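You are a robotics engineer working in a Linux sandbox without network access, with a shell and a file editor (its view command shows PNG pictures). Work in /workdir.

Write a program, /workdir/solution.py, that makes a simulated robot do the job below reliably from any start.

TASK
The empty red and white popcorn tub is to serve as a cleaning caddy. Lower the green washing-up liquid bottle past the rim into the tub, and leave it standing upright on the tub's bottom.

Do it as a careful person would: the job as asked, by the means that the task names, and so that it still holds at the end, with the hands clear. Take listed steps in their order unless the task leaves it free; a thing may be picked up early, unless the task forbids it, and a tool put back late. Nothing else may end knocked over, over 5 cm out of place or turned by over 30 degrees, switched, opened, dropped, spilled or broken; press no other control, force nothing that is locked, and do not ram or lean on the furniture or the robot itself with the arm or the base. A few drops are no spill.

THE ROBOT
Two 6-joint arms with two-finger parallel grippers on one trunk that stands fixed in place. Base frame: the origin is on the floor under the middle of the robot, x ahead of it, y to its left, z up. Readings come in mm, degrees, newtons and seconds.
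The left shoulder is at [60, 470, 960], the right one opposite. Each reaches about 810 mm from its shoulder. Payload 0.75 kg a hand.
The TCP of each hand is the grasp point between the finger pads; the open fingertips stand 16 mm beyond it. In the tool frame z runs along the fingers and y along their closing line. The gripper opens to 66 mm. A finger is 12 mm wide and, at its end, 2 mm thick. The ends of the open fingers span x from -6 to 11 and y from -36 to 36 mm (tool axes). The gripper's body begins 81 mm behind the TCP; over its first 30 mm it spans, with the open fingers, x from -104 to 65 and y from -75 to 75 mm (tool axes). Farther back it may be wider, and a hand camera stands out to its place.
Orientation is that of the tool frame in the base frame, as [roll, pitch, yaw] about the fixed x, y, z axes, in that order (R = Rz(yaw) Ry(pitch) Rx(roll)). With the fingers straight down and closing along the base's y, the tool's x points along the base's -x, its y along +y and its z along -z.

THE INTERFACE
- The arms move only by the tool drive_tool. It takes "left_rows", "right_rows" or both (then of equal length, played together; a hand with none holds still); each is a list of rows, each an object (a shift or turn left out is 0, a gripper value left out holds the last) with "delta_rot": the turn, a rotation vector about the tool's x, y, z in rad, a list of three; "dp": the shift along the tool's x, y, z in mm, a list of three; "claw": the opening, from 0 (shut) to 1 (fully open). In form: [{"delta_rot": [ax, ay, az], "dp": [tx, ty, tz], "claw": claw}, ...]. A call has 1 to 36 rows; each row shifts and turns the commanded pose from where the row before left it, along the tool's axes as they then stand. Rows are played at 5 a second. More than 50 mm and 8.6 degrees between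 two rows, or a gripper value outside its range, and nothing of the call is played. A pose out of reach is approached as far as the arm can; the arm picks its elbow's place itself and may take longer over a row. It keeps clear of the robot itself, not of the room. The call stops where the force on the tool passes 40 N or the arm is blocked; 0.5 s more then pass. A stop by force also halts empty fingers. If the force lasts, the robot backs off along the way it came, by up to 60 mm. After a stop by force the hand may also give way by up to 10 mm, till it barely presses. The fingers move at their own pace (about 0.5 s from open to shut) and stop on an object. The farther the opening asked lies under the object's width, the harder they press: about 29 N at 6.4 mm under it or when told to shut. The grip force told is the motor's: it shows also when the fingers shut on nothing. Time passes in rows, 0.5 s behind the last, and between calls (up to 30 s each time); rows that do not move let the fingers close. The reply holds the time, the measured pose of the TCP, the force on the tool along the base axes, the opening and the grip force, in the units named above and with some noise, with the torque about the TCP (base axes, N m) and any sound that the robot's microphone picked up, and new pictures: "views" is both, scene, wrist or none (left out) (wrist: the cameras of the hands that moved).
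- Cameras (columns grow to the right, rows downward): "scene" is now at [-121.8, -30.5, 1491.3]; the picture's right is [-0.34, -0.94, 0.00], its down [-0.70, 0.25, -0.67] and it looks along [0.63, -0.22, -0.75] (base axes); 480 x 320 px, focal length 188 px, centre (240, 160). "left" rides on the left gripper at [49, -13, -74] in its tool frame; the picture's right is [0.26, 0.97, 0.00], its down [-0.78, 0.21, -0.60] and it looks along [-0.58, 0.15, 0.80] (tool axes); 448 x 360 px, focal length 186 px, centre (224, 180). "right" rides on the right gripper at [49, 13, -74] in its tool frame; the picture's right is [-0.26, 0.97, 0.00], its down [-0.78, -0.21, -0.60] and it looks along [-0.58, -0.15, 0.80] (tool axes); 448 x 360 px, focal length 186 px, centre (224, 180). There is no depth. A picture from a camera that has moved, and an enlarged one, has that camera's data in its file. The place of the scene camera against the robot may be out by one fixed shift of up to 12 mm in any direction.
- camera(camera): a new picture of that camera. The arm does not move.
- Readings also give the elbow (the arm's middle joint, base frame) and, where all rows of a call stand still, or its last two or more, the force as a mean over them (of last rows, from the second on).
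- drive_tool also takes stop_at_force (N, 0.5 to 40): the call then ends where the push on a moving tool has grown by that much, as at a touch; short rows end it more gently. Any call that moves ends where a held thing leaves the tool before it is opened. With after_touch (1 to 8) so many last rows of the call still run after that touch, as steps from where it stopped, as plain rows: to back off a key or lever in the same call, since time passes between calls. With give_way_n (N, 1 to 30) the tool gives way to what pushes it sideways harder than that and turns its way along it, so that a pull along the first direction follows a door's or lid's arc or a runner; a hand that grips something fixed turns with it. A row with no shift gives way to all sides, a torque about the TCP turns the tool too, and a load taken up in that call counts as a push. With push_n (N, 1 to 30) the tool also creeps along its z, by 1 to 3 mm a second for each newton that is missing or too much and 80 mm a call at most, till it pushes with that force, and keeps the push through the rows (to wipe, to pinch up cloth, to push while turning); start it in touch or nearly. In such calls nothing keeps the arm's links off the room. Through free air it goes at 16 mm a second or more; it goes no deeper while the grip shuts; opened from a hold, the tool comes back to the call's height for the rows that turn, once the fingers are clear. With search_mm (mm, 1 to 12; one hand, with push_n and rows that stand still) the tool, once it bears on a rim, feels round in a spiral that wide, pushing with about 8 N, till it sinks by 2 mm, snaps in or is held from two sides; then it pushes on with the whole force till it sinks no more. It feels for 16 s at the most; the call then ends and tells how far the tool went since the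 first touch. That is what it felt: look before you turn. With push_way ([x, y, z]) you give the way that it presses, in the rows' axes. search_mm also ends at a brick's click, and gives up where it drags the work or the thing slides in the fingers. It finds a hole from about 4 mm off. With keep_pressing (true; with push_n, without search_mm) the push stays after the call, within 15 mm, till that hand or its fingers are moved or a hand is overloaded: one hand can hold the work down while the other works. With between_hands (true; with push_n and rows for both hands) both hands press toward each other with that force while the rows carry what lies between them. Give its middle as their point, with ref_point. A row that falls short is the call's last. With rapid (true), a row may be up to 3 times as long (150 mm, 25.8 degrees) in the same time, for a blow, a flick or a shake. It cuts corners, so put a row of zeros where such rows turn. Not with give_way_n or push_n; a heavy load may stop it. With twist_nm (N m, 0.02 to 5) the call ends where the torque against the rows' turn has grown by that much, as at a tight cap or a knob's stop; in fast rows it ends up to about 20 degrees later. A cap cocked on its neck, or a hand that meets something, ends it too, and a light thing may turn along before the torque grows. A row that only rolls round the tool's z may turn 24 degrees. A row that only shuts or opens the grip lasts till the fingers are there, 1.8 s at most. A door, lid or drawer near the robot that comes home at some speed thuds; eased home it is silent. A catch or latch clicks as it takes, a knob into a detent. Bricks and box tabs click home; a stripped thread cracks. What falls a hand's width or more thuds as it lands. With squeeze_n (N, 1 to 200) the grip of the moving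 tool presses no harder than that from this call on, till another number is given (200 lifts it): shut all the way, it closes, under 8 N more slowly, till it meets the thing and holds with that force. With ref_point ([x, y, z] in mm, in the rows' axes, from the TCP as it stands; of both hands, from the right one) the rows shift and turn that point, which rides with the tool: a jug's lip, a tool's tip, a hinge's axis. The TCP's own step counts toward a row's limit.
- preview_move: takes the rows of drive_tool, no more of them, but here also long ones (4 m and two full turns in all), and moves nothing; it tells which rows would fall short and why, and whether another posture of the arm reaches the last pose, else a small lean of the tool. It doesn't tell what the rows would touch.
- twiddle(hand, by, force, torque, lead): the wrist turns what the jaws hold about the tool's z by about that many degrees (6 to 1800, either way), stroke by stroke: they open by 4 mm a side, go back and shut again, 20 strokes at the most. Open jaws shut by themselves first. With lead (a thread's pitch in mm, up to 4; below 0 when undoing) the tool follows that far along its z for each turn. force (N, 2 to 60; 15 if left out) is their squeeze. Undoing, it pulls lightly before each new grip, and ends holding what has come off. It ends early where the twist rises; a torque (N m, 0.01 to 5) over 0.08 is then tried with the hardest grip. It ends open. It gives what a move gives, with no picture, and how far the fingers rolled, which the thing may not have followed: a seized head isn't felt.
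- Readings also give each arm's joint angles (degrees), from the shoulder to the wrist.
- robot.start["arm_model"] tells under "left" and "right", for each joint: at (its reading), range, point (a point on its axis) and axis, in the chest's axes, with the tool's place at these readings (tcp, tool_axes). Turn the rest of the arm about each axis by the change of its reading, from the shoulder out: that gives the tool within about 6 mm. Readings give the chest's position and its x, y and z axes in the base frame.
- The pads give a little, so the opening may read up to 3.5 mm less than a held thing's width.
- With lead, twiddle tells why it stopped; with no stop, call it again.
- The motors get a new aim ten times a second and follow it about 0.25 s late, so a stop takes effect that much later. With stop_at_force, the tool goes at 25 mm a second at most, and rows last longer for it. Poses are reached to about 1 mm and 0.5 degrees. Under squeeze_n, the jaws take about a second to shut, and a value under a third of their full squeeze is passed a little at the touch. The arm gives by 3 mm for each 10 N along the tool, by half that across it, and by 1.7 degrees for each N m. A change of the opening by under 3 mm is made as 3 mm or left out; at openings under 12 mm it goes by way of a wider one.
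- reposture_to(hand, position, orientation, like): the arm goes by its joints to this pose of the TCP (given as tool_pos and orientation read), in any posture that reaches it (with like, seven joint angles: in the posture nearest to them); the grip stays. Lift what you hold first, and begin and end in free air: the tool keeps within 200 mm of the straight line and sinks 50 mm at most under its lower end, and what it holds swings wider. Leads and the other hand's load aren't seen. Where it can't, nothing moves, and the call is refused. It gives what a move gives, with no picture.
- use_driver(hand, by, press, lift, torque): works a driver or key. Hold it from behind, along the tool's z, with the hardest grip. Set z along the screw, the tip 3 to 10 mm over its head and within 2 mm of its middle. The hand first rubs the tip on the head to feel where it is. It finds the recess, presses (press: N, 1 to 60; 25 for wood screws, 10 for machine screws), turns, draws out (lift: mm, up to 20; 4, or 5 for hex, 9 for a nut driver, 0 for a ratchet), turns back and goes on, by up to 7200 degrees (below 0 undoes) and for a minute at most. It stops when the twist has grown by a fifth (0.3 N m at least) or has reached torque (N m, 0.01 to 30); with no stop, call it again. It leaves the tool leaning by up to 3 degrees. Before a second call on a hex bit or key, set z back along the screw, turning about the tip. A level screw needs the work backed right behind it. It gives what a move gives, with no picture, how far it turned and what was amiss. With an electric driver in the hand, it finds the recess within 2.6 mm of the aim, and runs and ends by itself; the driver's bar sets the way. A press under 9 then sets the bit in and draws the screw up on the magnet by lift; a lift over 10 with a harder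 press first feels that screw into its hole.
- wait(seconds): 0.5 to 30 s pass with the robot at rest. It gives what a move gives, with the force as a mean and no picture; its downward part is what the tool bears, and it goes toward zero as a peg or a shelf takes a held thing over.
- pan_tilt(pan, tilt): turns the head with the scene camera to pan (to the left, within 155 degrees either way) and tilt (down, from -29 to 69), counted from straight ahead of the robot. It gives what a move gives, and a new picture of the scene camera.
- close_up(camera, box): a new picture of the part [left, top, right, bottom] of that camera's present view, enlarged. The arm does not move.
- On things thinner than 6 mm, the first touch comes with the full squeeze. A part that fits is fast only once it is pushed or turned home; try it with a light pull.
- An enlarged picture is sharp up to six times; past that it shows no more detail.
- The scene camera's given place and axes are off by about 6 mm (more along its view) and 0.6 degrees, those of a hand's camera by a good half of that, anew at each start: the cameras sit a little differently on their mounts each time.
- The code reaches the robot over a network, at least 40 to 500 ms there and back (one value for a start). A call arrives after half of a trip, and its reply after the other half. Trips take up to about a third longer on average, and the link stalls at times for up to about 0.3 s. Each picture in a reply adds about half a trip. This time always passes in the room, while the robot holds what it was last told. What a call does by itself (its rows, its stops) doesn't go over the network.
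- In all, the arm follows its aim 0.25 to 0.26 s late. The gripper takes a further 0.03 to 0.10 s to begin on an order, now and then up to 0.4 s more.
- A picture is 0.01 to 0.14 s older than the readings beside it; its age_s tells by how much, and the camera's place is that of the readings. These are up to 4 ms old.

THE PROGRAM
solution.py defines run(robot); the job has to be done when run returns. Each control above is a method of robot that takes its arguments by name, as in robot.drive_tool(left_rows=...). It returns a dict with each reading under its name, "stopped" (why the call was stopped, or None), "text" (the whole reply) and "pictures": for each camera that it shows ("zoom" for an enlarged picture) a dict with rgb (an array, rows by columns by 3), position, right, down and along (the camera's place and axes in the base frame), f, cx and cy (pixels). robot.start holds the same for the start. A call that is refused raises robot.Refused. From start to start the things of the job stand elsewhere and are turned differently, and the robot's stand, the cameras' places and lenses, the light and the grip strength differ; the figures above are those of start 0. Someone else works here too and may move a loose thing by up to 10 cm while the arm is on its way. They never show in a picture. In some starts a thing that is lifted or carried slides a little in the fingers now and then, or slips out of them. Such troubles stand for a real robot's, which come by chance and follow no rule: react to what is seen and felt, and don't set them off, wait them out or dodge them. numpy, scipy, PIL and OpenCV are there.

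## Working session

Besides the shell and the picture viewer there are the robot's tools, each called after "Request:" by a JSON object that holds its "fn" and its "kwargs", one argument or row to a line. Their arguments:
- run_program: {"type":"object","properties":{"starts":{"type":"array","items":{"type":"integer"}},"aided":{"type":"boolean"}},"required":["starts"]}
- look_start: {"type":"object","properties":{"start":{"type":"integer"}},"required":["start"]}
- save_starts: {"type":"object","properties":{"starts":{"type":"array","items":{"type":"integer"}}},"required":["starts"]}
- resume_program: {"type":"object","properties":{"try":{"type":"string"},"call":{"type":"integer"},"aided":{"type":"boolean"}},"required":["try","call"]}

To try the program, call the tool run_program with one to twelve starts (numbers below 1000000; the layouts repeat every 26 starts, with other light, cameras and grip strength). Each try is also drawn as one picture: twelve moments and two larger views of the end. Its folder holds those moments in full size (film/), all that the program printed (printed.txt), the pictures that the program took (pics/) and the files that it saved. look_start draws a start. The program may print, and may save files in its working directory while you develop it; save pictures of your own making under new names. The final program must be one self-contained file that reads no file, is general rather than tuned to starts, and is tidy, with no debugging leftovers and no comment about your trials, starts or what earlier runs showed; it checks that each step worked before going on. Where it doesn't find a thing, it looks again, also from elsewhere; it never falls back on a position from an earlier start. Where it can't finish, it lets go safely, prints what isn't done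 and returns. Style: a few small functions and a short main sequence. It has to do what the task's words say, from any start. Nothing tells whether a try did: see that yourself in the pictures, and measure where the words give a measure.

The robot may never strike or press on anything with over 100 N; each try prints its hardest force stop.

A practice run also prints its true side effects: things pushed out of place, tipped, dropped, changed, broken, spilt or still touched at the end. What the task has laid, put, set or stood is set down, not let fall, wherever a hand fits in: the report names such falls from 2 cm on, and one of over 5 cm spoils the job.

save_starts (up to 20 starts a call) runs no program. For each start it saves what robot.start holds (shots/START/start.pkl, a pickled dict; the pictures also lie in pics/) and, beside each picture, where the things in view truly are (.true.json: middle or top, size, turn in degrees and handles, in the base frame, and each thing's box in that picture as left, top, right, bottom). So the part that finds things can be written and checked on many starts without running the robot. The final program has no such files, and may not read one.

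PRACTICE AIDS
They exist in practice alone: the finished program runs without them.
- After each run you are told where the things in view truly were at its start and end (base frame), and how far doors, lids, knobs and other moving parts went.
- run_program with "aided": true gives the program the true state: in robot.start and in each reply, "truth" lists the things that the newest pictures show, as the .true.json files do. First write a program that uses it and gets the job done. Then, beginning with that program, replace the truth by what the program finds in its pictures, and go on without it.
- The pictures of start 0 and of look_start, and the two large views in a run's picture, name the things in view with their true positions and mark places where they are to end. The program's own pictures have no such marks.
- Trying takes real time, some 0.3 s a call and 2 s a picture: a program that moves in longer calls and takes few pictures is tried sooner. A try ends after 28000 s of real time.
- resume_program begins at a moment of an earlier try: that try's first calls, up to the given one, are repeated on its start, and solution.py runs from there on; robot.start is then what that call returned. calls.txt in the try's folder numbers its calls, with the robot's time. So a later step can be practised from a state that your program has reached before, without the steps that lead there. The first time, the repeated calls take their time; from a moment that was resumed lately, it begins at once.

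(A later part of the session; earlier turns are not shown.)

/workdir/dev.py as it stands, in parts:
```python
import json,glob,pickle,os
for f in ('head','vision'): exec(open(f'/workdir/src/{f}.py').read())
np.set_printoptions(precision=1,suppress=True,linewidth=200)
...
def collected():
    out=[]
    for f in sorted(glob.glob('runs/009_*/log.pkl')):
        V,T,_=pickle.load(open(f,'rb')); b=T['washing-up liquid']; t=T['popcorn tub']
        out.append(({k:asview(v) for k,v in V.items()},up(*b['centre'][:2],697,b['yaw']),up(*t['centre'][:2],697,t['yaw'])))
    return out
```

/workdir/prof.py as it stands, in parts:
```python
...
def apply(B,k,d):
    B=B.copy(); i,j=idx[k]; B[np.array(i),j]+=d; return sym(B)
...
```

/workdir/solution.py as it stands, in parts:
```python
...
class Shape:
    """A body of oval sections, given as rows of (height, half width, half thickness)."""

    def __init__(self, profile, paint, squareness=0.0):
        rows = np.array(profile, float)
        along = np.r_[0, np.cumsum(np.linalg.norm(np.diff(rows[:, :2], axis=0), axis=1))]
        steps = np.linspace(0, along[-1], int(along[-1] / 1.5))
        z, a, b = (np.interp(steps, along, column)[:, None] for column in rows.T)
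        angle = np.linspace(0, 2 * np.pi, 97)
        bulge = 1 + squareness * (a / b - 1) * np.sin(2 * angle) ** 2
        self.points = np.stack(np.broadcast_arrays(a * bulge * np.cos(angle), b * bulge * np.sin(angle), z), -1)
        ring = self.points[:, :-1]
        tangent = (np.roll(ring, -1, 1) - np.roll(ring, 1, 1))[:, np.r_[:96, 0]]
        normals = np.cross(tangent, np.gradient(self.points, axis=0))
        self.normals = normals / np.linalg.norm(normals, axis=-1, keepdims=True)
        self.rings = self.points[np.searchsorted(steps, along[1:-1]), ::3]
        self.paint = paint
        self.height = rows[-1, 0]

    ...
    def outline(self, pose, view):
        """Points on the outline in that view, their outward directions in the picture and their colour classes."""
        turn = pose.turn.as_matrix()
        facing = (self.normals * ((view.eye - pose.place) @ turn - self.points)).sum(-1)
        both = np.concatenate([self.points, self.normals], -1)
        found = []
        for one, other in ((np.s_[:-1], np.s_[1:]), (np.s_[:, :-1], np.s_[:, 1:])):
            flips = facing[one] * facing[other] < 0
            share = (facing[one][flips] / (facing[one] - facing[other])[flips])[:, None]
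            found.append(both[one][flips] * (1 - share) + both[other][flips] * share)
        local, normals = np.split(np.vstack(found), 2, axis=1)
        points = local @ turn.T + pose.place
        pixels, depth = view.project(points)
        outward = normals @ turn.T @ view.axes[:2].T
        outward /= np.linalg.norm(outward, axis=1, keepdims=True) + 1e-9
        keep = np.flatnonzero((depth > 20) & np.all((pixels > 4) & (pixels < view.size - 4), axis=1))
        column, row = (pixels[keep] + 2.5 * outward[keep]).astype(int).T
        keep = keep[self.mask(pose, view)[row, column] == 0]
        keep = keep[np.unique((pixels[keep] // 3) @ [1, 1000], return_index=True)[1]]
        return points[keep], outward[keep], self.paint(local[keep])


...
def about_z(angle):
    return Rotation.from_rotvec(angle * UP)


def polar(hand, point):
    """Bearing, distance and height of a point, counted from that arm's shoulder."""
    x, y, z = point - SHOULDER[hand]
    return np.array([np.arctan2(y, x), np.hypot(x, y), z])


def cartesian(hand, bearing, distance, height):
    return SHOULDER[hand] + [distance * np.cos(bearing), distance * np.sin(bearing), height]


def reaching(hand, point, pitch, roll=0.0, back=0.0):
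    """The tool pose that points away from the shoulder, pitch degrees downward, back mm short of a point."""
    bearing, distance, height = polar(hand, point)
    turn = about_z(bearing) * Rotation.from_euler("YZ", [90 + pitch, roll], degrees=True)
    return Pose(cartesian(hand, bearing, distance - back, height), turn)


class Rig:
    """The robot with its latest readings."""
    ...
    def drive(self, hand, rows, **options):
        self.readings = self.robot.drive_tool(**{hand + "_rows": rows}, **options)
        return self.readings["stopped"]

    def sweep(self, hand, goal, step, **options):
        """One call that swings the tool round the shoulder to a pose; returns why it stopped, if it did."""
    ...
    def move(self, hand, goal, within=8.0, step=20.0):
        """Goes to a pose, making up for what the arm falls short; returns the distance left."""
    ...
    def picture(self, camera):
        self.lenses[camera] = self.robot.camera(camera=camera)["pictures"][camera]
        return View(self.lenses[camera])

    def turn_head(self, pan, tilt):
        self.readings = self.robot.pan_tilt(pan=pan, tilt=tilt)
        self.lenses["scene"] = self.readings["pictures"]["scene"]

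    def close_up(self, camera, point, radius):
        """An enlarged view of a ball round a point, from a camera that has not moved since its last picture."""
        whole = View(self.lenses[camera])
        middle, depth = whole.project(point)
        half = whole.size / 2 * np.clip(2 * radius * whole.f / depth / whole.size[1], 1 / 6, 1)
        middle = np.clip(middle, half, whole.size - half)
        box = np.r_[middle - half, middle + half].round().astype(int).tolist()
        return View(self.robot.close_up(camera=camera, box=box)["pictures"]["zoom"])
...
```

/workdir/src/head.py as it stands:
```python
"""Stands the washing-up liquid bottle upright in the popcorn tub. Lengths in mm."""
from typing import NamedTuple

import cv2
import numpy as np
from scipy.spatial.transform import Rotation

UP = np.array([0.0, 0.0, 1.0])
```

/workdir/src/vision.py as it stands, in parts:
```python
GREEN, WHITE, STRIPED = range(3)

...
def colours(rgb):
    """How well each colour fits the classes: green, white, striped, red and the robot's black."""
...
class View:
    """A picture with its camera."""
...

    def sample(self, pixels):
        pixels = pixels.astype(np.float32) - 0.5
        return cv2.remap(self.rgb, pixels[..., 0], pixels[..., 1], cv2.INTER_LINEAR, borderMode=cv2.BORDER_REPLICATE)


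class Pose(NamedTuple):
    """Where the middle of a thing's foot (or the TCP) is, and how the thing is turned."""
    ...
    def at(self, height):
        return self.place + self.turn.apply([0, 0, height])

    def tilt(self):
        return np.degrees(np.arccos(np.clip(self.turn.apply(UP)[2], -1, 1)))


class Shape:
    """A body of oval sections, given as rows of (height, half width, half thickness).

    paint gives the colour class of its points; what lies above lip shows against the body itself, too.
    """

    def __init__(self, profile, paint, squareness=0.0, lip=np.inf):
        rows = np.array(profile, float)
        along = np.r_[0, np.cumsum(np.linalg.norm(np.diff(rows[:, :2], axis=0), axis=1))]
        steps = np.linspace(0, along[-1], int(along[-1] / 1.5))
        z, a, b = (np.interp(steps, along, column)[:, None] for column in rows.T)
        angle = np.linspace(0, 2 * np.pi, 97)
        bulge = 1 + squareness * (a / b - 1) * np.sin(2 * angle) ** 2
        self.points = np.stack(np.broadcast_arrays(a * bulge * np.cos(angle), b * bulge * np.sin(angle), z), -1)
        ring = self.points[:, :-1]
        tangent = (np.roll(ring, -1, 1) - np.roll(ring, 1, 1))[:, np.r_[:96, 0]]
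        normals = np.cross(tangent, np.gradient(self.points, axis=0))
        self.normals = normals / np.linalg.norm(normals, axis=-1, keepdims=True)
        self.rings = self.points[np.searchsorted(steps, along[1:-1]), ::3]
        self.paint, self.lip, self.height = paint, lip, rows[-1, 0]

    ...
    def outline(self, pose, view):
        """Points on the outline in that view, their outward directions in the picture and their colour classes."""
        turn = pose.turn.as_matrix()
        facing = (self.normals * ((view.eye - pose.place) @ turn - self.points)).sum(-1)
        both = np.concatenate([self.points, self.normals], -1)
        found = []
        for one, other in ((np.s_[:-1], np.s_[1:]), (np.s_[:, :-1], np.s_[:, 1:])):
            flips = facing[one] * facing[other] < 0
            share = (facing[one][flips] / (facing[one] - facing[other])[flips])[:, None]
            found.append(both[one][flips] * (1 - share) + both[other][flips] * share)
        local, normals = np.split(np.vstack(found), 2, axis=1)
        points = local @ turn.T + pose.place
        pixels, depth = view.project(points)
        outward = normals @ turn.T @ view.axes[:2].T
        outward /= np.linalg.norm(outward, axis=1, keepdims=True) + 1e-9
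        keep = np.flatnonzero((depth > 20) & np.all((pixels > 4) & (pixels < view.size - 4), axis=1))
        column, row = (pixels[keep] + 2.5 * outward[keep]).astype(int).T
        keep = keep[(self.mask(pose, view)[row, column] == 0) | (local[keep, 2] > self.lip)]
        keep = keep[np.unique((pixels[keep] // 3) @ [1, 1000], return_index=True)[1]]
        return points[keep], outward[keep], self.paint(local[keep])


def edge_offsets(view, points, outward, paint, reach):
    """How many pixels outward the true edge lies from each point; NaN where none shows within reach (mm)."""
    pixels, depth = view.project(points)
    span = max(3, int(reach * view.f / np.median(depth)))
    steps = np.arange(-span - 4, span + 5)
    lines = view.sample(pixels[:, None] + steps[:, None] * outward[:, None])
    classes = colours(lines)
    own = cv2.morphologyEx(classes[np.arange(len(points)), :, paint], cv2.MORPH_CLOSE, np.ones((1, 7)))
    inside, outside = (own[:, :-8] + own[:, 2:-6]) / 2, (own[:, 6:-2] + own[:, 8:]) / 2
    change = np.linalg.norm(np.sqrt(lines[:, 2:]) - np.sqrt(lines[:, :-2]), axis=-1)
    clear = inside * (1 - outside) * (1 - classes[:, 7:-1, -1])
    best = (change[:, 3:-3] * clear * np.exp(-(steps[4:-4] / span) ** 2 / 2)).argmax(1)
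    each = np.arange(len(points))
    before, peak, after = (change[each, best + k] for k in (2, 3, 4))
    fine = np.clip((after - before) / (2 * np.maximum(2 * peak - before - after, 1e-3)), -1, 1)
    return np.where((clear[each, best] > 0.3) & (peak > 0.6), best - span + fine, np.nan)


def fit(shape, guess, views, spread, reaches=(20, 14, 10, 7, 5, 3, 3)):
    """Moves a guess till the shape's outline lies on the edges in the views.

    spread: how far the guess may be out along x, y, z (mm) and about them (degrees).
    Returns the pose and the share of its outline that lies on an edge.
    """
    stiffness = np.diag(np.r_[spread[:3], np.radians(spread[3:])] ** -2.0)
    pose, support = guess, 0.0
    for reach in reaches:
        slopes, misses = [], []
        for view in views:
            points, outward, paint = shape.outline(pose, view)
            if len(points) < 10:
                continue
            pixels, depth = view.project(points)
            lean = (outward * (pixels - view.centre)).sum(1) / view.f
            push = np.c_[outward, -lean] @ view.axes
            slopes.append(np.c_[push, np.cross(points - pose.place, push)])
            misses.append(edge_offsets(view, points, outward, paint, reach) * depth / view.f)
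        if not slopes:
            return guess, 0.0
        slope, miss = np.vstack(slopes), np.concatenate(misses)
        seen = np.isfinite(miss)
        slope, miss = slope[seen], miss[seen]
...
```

View /workdir/pics/m.png

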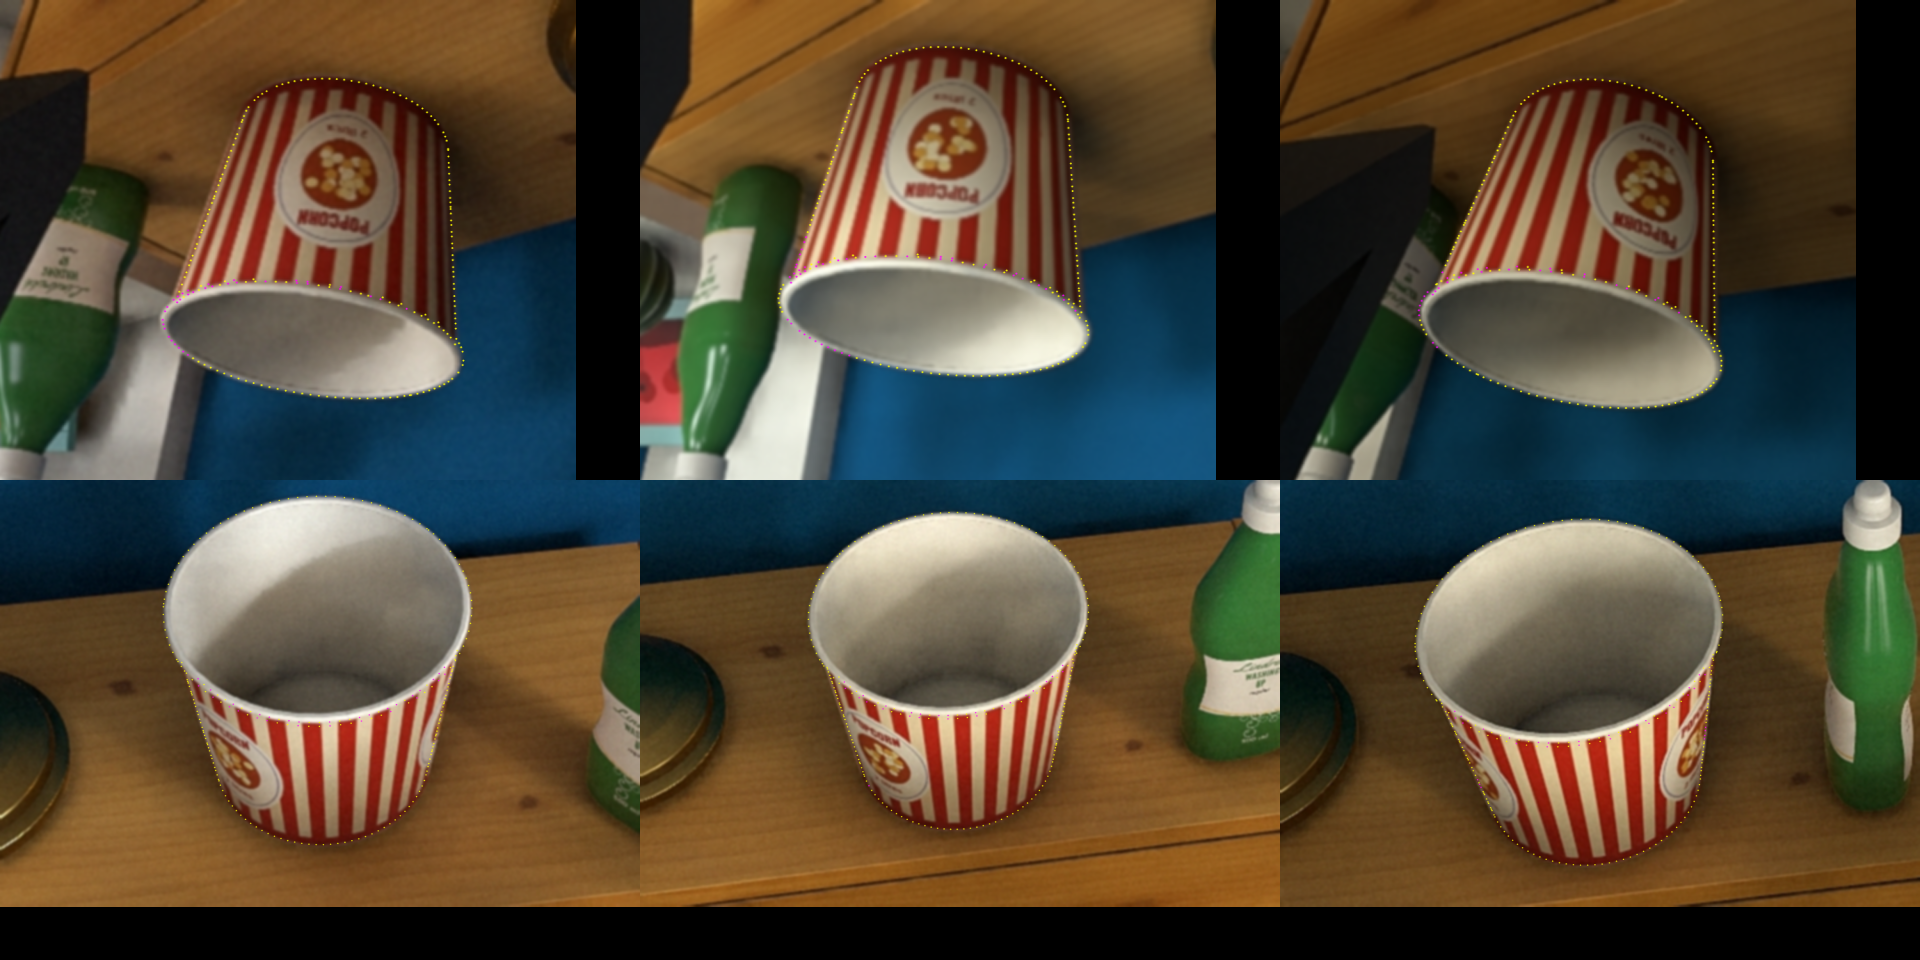

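```bash
cd /workdir && python3 - <<'E'
s=open('src/vision.py').read()
s=s.replace('''    """A body of oval sections, given as rows of (height, half width, half thickness).

    paint gives the colour class of its points; what lies above lip shows against the body itself, too.
    """

    def __init__(self, profile, paint, squareness=0.0, lip=np.inf):''','''    """A body of oval sections, given as rows of (height, half width, half thickness)."""

    def __init__(self, profile, paint, squareness=0.0):''')
s=s.replace('''        self.paint, self.lip, self.height = paint, lip, rows[-1, 0]''','''        self.paint = paint''')
s=s.replace('''        keep = keep[(self.mask(pose, view)[row, column] == 0) | (local[keep, 2] > self.lip)]''','''        keep = keep[self.mask(pose, view)[row, column] == 0]''')
s=s.replace("GREEN, WHITE, STRIPED = range(3)","GREEN, WHITE, STRIPED, RED, BLACK = range(5)")
s=s.replace("classes[:, 7:-1, -1]","classes[:, 7:-1, BLACK]")
s=s.replace('''def fit(shape, guess, views, spread, reaches=(20, 14, 10, 7, 5, 3, 3)):
    """Moves a guess till the shape's outline lies on the edges in the views.

    spread: how far the guess may be out along x, y, z (mm) and about them (degrees).
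''','''def fit(shape, guess, views, spread, hidden=None):
    """Moves a guess till the shape's outline lies on the edges in the views.

    spread: how far the guess may be out along x, y, z (mm) and about them (degrees).
    hidden: tells which points something else hides from an eye.
''')
s=s.replace("for reach in reaches:","for reach in (30, 20, 14, 10, 7, 5, 3, 3):")
s=s.replace('''            points, outward, paint = shape.outline(pose, view)
            if len(points) < 10:''','''            points, outward, paint = shape.outline(pose, view)
            if hidden:
                shown = ~hidden(points, view.eye)
                points, outward, paint = points[shown], outward[shown], paint[shown]
            if len(points) < 10:''')
s+='''

def best_fit(shape, guesses, views, spread, hidden=None):
    """The best of the fits from several guesses, or None where the views do not show the shape."""
    fits = [fit(shape, guess, views, spread, hidden) for guess in guesses]
    pose, support = max(fits, key=lambda found: found[1], default=(None, 0))
    return pose if support > 0.4 else None
'''
open('src/vision.py','w').write(s)
E
cat > src/things.py <<'E'
RIM_HEIGHT, RIM_RADIUS, TUB_FLOOR = 137.0, 83.0, 6.0
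COLLAR_HEIGHT = 201.0

TUB = Shape(
    [(0, 1, 1), (0, 63, 63), (132, 80, 80), (133, 82.3, 82.3), (134.5, 83, 83), (136, 82.3, 82.3), (137, 81, 81),
     (137, 1, 1)],
    lambda points: np.where(points[:, 2] > 130, WHITE, STRIPED))
BOTTLE = Shape(
    [(0, 1, 1), (0, 33.1, 17.5), (4, 37.4, 24), (12, 37.5, 24.6), (30, 38.1, 25.2), (50, 37.2, 23.3), (70, 33, 24),
     (90, 36.9, 25), (110, 38.9, 25), (125, 38.6, 25), (140, 34.6, 21.5), (155, 27.7, 18.5), (170, 21.6, 17),
     (183, 15.5, 15), (194.4, 13, 13), (194.4, 15.5, 15.5), (210.1, 15.5, 15.5), (210.1, 9.6, 9.6), (223, 9.6, 9.6),
     (225, 7, 7), (225, 1, 1)],
    lambda points: np.where((points[:, 2] > 193) | ((abs(points[:, 2] - 65) < 30) & (abs(points[:, 0]) < 27)),
                            WHITE, GREEN),
    squareness=0.2)


def upright(place, yaw=0.0):
    return Pose(place, Rotation.from_euler("z", yaw, degrees=True))


def patches(view, colour):
    """The pixels of the largest patches of a colour; narrow gaps do not part them."""
    mask = (colours(view.rgb)[..., colour] > 0.5).astype(np.uint8)
    gap = int(view.f / 55)
    count, labels = cv2.connectedComponents(cv2.morphologyEx(mask, cv2.MORPH_CLOSE, np.ones((gap, gap))))
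    found = [np.argwhere(labels == label)[:, ::-1] + 0.5 for label in range(1, count)]
    return sorted((pixels for pixels in found if len(pixels) > 2 * gap ** 2), key=len, reverse=True)[:6]


def tub_guesses(view):
    """Places for the tub behind each red patch, as far off as its width tells."""
    for pixels in patches(view, RED):
        ray = view.ray(pixels.mean(0))
        for width in (120, 145):
            wall = view.eye + ray * view.f * width / (np.ptp(pixels[:, 0]) + 1)
            yield upright(wall + 55 * np.r_[ray[:2] / np.linalg.norm(ray[:2]), -1])


def bottle_guesses(view, level):
    """Poses for a bottle that stands at this height behind each green patch."""
    for pixels in patches(view, GREEN):
        ray = view.ray(pixels.mean(0))
        for height in (95, 135):
            middle = view.eye + ray * (level + height - view.eye[2]) / ray[2]
            for yaw in (0, 60, 120):
                yield upright(middle - height * UP, yaw)
E
python3 - <<'E'
s=open('/workdir/dev.py').read()
s=s.replace("('head','vision')","('head','vision','things')")
open('/workdir/dev.py','w').write(s)
E
cat > t1.py <<'E'
from dev import *
import time
D=collected()
for V,b,t in D:
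    v=V['wide']; t0=time.time()
    F=[fit(TUB,g,[v],[60,60,60,1,1,.01]) for g in tub_guesses(v)]
    print('T',[(round(float(s),2),int(np.linalg.norm(p.place-t.place))) for p,s in F])
    T=max(F,key=lambda f:f[1])[0]; T2,s=fit(TUB,T,[V['tub']],[30,30,30,1,1,.01])
    F=[fit(BOTTLE,g,[v],[30,30,4,1,1,40]) for g in bottle_guesses(v,T2.place[2])]
    print('B',[(round(float(s),2),int(np.linalg.norm(p.place-b.place))) for p,s in F])
    B=max(F,key=lambda f:f[1])[0]; B2,s2=fit(BOTTLE,B,[V['bottle']],[30,30,4,1,1,30])
    print(T2.place-t.place,round(s,2),B2.place-b.place,round(s2,2),np.degrees((B2.turn*b.turn.inv()).as_rotvec()),round(time.time()-t0,1))
E
python3 t1.py
```

```text
T [(0.7, 14), (0.68, 13), (0.0, 2388), (0.0, 3041)]
B [(0.76, 10), (0.76, 9), (0.75, 9), (0.76, 10), (0.76, 10), (0.76, 10)]
[-0.2 -0.4 11.6] 0.86 [ 0.2 -1.4  9.5] 0.82 [ -0.2   0.7 179.1] 0.2
T [(0.69, 9), (0.68, 9), (0.0, 1272), (0.0, 1674)]
B [(0.7, 9), (0.71, 9), (0.73, 9), (0.72, 9), (0.72, 9), (0.74, 9), (0.02, 353), (0.1, 357), (0.07, 371), (0.08, 351), (0.08, 350), (0.14, 360)]
[5.1 1.3 6. ] 0.8 [6.9 1.4 6.5] 0.81 [   0.    -1.4 -178.6] 0.3
T [(0.74, 13), (0.74, 13), (0.06, 1245), (0.06, 1602), (0.04, 1058), (0.06, 1401), (0.05, 2523), (0.08, 3203)]
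B [(0.53, 16), (0.53, 15), (0.54, 16), (0.53, 15), (0.55, 15), (0.53, 15), (0.04, 333), (0.01, 341), (0.08, 355), (0.11, 315), (0.13, 315), (0.09, 331), (0.06, 213), (0.02, 242), (0.06, 215), (0.08, 210), (0.07, 214), (0.07, 211)]
[ 0.3 11.3 -8.1] 0.81 [  2.2  11.3 -10.4] 0.65 [  0.6  -0.1 177.9] 0.4
T [(0.7, 23), (0.7, 23), (0.04, 1060), (0.04, 1384), (0.02, 1208), (0.05, 1560)]
B [(0.6, 24), (0.6, 24), (0.6, 24), (0.59, 24), (0.58, 24), (0.6, 24), (0.1, 323), (0.09, 327), (0.06, 345), (0.12, 329), (0.12, 326), (0.12, 331)]
[ 13.6 -16.7   9.8] 0.81 [ 13.2 -17.9  10.4] 0.69 [-0.3 -0.9 -1.8] 0.3
T [(0.63, 19), (0.63, 20), (0.0, 1034), (0.08, 1415), (0.08, 2944), (0.03, 3700)]
B [(0.53, 17), (0.53, 17), (0.52, 17), (0.52, 17), (0.55, 17), (0.53, 17), (0.12, 256), (0.16, 263), (0.11, 261), (0.07, 263), (0.08, 253), (0.11, 251), (0.02, 309), (0.09, 291), (0.03, 310), (0.09, 286), (0.06, 275), (0.08, 304), (0.03, 371), (0.03, 392), (0.03, 380), (0.08, 360), (0.08, 354), (0.06, 350)]
[ 5.6 14.5  0.2] 0.89 [ 8.  15.5 -2.6] 0.66 [ 0.1  0.1 -2.6] 0.5
T [(0.71, 20), (0.7, 20), (0.0, 1496), (0.07, 1943), (0.06, 1500), (0.02, 1948), (0.0, 4993), (0.0, 6179)]
B [(0.68, 19), (0.69, 19), (0.69, 19), (0.69, 19), (0.69, 19), (0.68, 19), (0.06, 356), (0.12, 357), (0.05, 372), (0.14, 357), (0.12, 357), (0.1, 363)]
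[-13.1   6.5  14.4] 0.81 [-10.4   6.3  12.8] 0.78 [  -0.6   -0.7 -179. ] 0.3
T [(0.68, 4), (0.68, 4), (0.02, 895), (0.04, 1171), (0.0, 4173), (0.0, 5184), (0.0, 2139), (0.03, 2723)]
B [(0.65, 6), (0.65, 6), (0.65, 6), (0.68, 6), (0.66, 6), (0.64, 6), (0.05, 342), (0.08, 344), (0.06, 350), (0.1, 332), (0.11, 333), (0.1, 332)]
[-3.   1.5 -4.2] 0.84 [-5.3  2.5 -2.2] 0.75 [-0.3  0.2  2.3] 0.3
```

```bash
cd /workdir && python3 - <<'E'
s=open('src/vision.py').read()
s=s.replace('''    def sample(self, pixels):''','''    def register(self, seen, known):
        """Shifts and turns the camera so that a thing seen at one pose stands at the known one."""
        turn = known.turn * seen.turn.inv()
        self.eye, self.axes = known.place + turn.apply(self.eye - seen.place), turn.apply(self.axes)

    def sample(self, pixels):''')
s=s.replace('''    def tilt(self):''','''    def shifted(self, shift):
        return Pose(self.place + shift, self.turn)

    def tilt(self):''')
open('src/vision.py','w').write(s)
s=open('src/things.py').read()
s+='''

def behind_wall(tub):
    """A test for the points that the tub's wall hides from an eye above it."""
    def hidden(points, eye):
        rim = tub.at(RIM_HEIGHT)
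        crossing = eye + (points - eye) * ((rim[2] - eye[2]) / (points[:, 2] - eye[2]))[:, None]
        inside = np.linalg.norm((points - rim)[:, :2], axis=1) < RIM_RADIUS
        return inside & (points[:, 2] < rim[2]) & (np.linalg.norm(crossing - rim, axis=1) > RIM_RADIUS - 10)
    return hidden


def nearby(pose, step):
    """A pose and its neighbours along each axis."""
    return [pose.shifted(shift) for shift in step * np.vstack([np.zeros(3), np.eye(3), -np.eye(3)])]
'''
open('src/things.py','w').write(s)
E
cat > src/job.py <<'E'
GAZES = ((-10, 45), (-30, 45), (10, 45), (-10, 30), (-10, 60))
PITCH = 20.0


class Trouble(Exception):
    """A step did not work."""


def clear_view(rig):
    """Draws both hands back and aside, out of the head's sight."""
    for hand, x, z in (("left", 250, 1000), ("right", 280, 1020)):
        tool = rig.tool(hand)
        rig.move(hand, Pose(np.array([x, tool.place[1], z], float), tool.turn), within=20, step=30)
    rig.move("right", Pose(np.array([280.0, -340.0, 1020.0]), rig.tool().turn), within=20, step=30)
    aim_left_camera(rig, np.radians(-45))


def aim_left_camera(rig, bearing):
    rig.move("left", reaching("left", cartesian("left", bearing, 300, 0), 62), within=10, step=30)
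    rig.picture("left")


def overviews(rig):
    """Views from the head, in one direction after another."""
    for pan, tilt in GAZES:
        rig.turn_head(pan, tilt)
        head = View(rig.lenses["scene"])
        yield rig.close_up("scene", head.eye + 1000 * head.axes[2], 330)


def find_tub(rig):
    for view in overviews(rig):
        tub = best_fit(TUB, tub_guesses(view), [view], (60, 60, 60, 1, 1, 0.01))
        tub = tub and best_fit(TUB, [tub], [rig.close_up("scene", tub.at(70), 130)], (30, 30, 30, 0.3, 0.3, 0.01))
        if tub:
            aim_left_camera(rig, polar("left", tub.place)[0] - 0.05)
            return upright(tub.place)
    raise Trouble("the tub is not to be seen")


def find_bottle(rig, tub):
    for view in overviews(rig):
        bottle = best_fit(BOTTLE, bottle_guesses(view, tub.place[2]), [view], (30, 30, 4, 1, 1, 40), behind_wall(tub))
        if bottle:
            return bottle
    raise Trouble("no standing bottle is to be seen")


def approach(rig, bottle):
    """Brings the open fingers round the collar, steering by the hand's camera."""
    for back, above, pitch, within in ((140, 70, 45, 30), (70, 15, PITCH, 10), (32, 0, PITCH, 6), (0, 0, PITCH, 4)):
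        def goal():
            return reaching("right", bottle.at(COLLAR_HEIGHT) + above * UP, pitch, back=back)
        for _ in range(4):
            rig.move("right", goal(), within=within * 0.7, step=25 if back > 50 else 10)
            bottle = best_fit(BOTTLE, nearby(bottle, 20), [rig.picture("right")], (25, 25, 15, 3, 3, 10))
            if not bottle:
                raise Trouble("the bottle is no longer where it was seen")
            if np.linalg.norm(goal().place - rig.tool().place) < within:
                break
        else:
            raise Trouble("the hand does not come to the bottle's collar")
    return bottle


def check_grip(rig):
    if not 22 < rig.readings["right_finger_gap"] < 34:
        raise Trouble("the fingers do not hold the bottle's collar")


def measure(rig, tub, bottle):
    """The tub and the bottle over or in it, seen together from the head and the left hand."""
    middle = (tub.place + bottle.at(225)) / 2
    front, side = rig.close_up("scene", middle, 210), rig.close_up("left", middle, 230)
    tub = best_fit(TUB, [tub], [front], (30, 30, 2, 0.3, 0.3, 0.01))
    if not tub:
        raise Trouble("the tub is no longer where it was seen")
    tub = upright(tub.place)
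    seen = best_fit(TUB, nearby(tub, 20), [side], (30, 30, 30, 3, 3, 0.01))
    if seen:
        side.register(seen, tub)
    bottle = best_fit(BOTTLE, nearby(bottle, 20), [front, side] if seen else [front], (30, 30, 20, 5, 5, 10),
                      behind_wall(tub))
    if not bottle:
        raise Trouble("the bottle is not to be seen at the tub")
    return tub, bottle


def carry(rig, bottle, foot, straighten=False, **options):
    """Moves the held bottle so that its foot comes to a place; returns where it should now be."""
    tool = rig.tool()
    turn = tool.turn
    if straighten:
        turn = Rotation.from_rotvec(np.cross(bottle.turn.apply(UP), UP)) * turn
    swing = about_z(polar("right", foot)[0] - polar("right", bottle.place)[0])
    held = Pose(tool.turn.inv().apply(bottle.place - tool.place), tool.turn.inv() * bottle.turn)
    turn = swing * turn
    rig.move("right", Pose(foot - turn.apply(held.place), turn), **options)
    check_grip(rig)
    tool = rig.tool()
    return Pose(tool.place + tool.turn.apply(held.place), tool.turn * held.turn)


def lower(rig, tub, bottle):
    """Takes the bottle over the tub and down to just above its bottom, centring it at each height."""
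    for height in (RIM_HEIGHT + 30, 85, 28):
        for turn in range(4):
            bottle = carry(rig, bottle, tub.at(height), straighten=turn > 0 and bottle.tilt() > 2.5, within=5, step=15)
            tub, bottle = measure(rig, tub, bottle)
            miss = bottle.place - tub.at(height)
            if np.linalg.norm(miss[:2]) < 8 and abs(miss[2]) < 12 and bottle.tilt() < 4:
                break
        else:
            raise Trouble("the bottle does not come over the middle of the tub")
    return tub, bottle


def set_down(rig, tub, bottle):
    for _ in range(3):
        drop = bottle.place[2] - tub.at(TUB_FLOOR)[2]
        before = rig.tool().place
        stopped = rig.sweep("right", rig.tool().shifted(-(drop + 20) * UP), step=2, stop_at_force=6)
        tub, bottle = measure(rig, tub, bottle.shifted(rig.tool().place - before))
        if stopped and bottle.place[2] < tub.at(TUB_FLOOR + 8)[2]:
            return tub, bottle
    raise Trouble("the bottle does not come to rest on the tub's bottom")


def let_go(rig):
    """Opens the hand and draws it back and up."""
    rig.drive("right", [{"claw": 1}, {}])
    rig.move("right", reaching("right", rig.tool().place + 25 * UP, PITCH, back=55), within=10, step=10)
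    rig.move("right", reaching("right", rig.tool().place + 60 * UP, 45, back=80), within=25)


def run(robot):
    rig = Rig(robot)
    clear_view(rig)
    try:
        tub = find_tub(rig)
        bottle = approach(rig, find_bottle(rig, tub))
        rig.drive("right", [{"claw": 0}])
        check_grip(rig)
        bottle = carry(rig, upright(bottle.at(COLLAR_HEIGHT) - COLLAR_HEIGHT * UP, bottle.turn.as_euler("zyx", degrees=True)[0]),
                       bottle.at(COLLAR_HEIGHT) + (RIM_HEIGHT + 35 - COLLAR_HEIGHT) * UP, step=15)
        tub, bottle = set_down(rig, *lower(rig, tub, bottle))
        let_go(rig)
        tub, bottle = measure(rig, tub, bottle)
        print("end", bottle.place - tub.place, bottle.tilt())
    except Trouble as trouble:
        print("Not done:", trouble)
E
cat > src/debug.py <<'E'
np.set_printoptions(precision=1,suppress=True,linewidth=200)
_TRUE={}; _RIG=[None]
def _note(r):
    for t in r.get('truth',[]) or []:
        if 'centre' in t and t['name'] in('washing-up liquid','popcorn tub'): _TRUE[t['name'][0]]=t
    return r
class _Spy:
    def __init__(s,r): s._r=r; s.n=0; _note(r.start)
    def __getattr__(s,k):
        a=getattr(s._r,k)
        if k in('start','Refused'): return a
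        def f(**kw):
            r=_note(a(**kw)); s.n+=1
            if k=='drive_tool' and 'right_rows' in kw:
                print(f"  #{s.n} t{r['time_s']:.0f} n{len(kw['right_rows'])} p",np.array(r['right_tool_pos']),'j',np.array(r['right_joint angles'])[[4,5,6]],'F',np.array(r['right_contact_force']),'gap',r['right_finger_gap'],r['stopped'] or '')
            return r
        return f
_fit=fit; _S=[]
def fit(*a,**k):
    r=_fit(*a,**k); _S.append(r[1]); return r
_bf=best_fit; _L=[]
def best_fit(shape,guesses,views,spread,hidden=None):
    _S.clear(); r=_bf(shape,guesses,views,spread,hidden); s=max(_S,default=0)
    k='w' if shape is BOTTLE else 'p'; t=_TRUE.get(k); h=112.5 if k=='w' else 67.5
    _L.append((k,r,[v.__dict__.copy() for v in views],dict(_TRUE)))
    print('   fit',k,len(views),f'{s:.2f}',*(() if r is None else (r.at(h),f'tilt {r.tilt():.1f}')),*(('| err',r.at(h)-t['centre'],'tilt',t.get('tilt')) if t and r else ('| true',t and t['centre'])))
    return r
_me=measure
def measure(rig,tub,bottle):
    T,B=_me(rig,tub,bottle)
    if len(_TRUE)==2:
        print('   MEAS foot',B.place-T.place,'relerr',(B.at(112.5)-T.at(67.5))-(np.array(_TRUE['w']['centre'])-_TRUE['p']['centre']),'tilt %.1f'%B.tilt(),_TRUE['w'].get('tilt'))
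    else: print('   MEAS foot',B.place-T.place,'tilt %.1f'%B.tilt())
    return T,B
_run=run
def run(robot):
    import pickle
    try: _run(_Spy(robot))
    finally:
        for k,r,vs,t in _L:
            for v in vs: v['rgb']=v['rgb'].astype(np.uint8)
        pickle.dump([(k,r and (r.place,r.turn.as_rotvec()),vs,t) for k,r,vs,t in _L],open('log.pkl','wb'))
E
cat > build.sh <<'E'
#!/bin/bash
cd /workdir
{ cat src/head.py; for f in vision things rig job "$@"; do echo; echo; cat src/$f.py; done; } > solution.py
python3 -c "import ast;ast.parse(open('/workdir/solution.py').read())" && wc -l solution.py
E
chmod +x build.sh; ./build.sh debug
```

```text
527 solution.py
```

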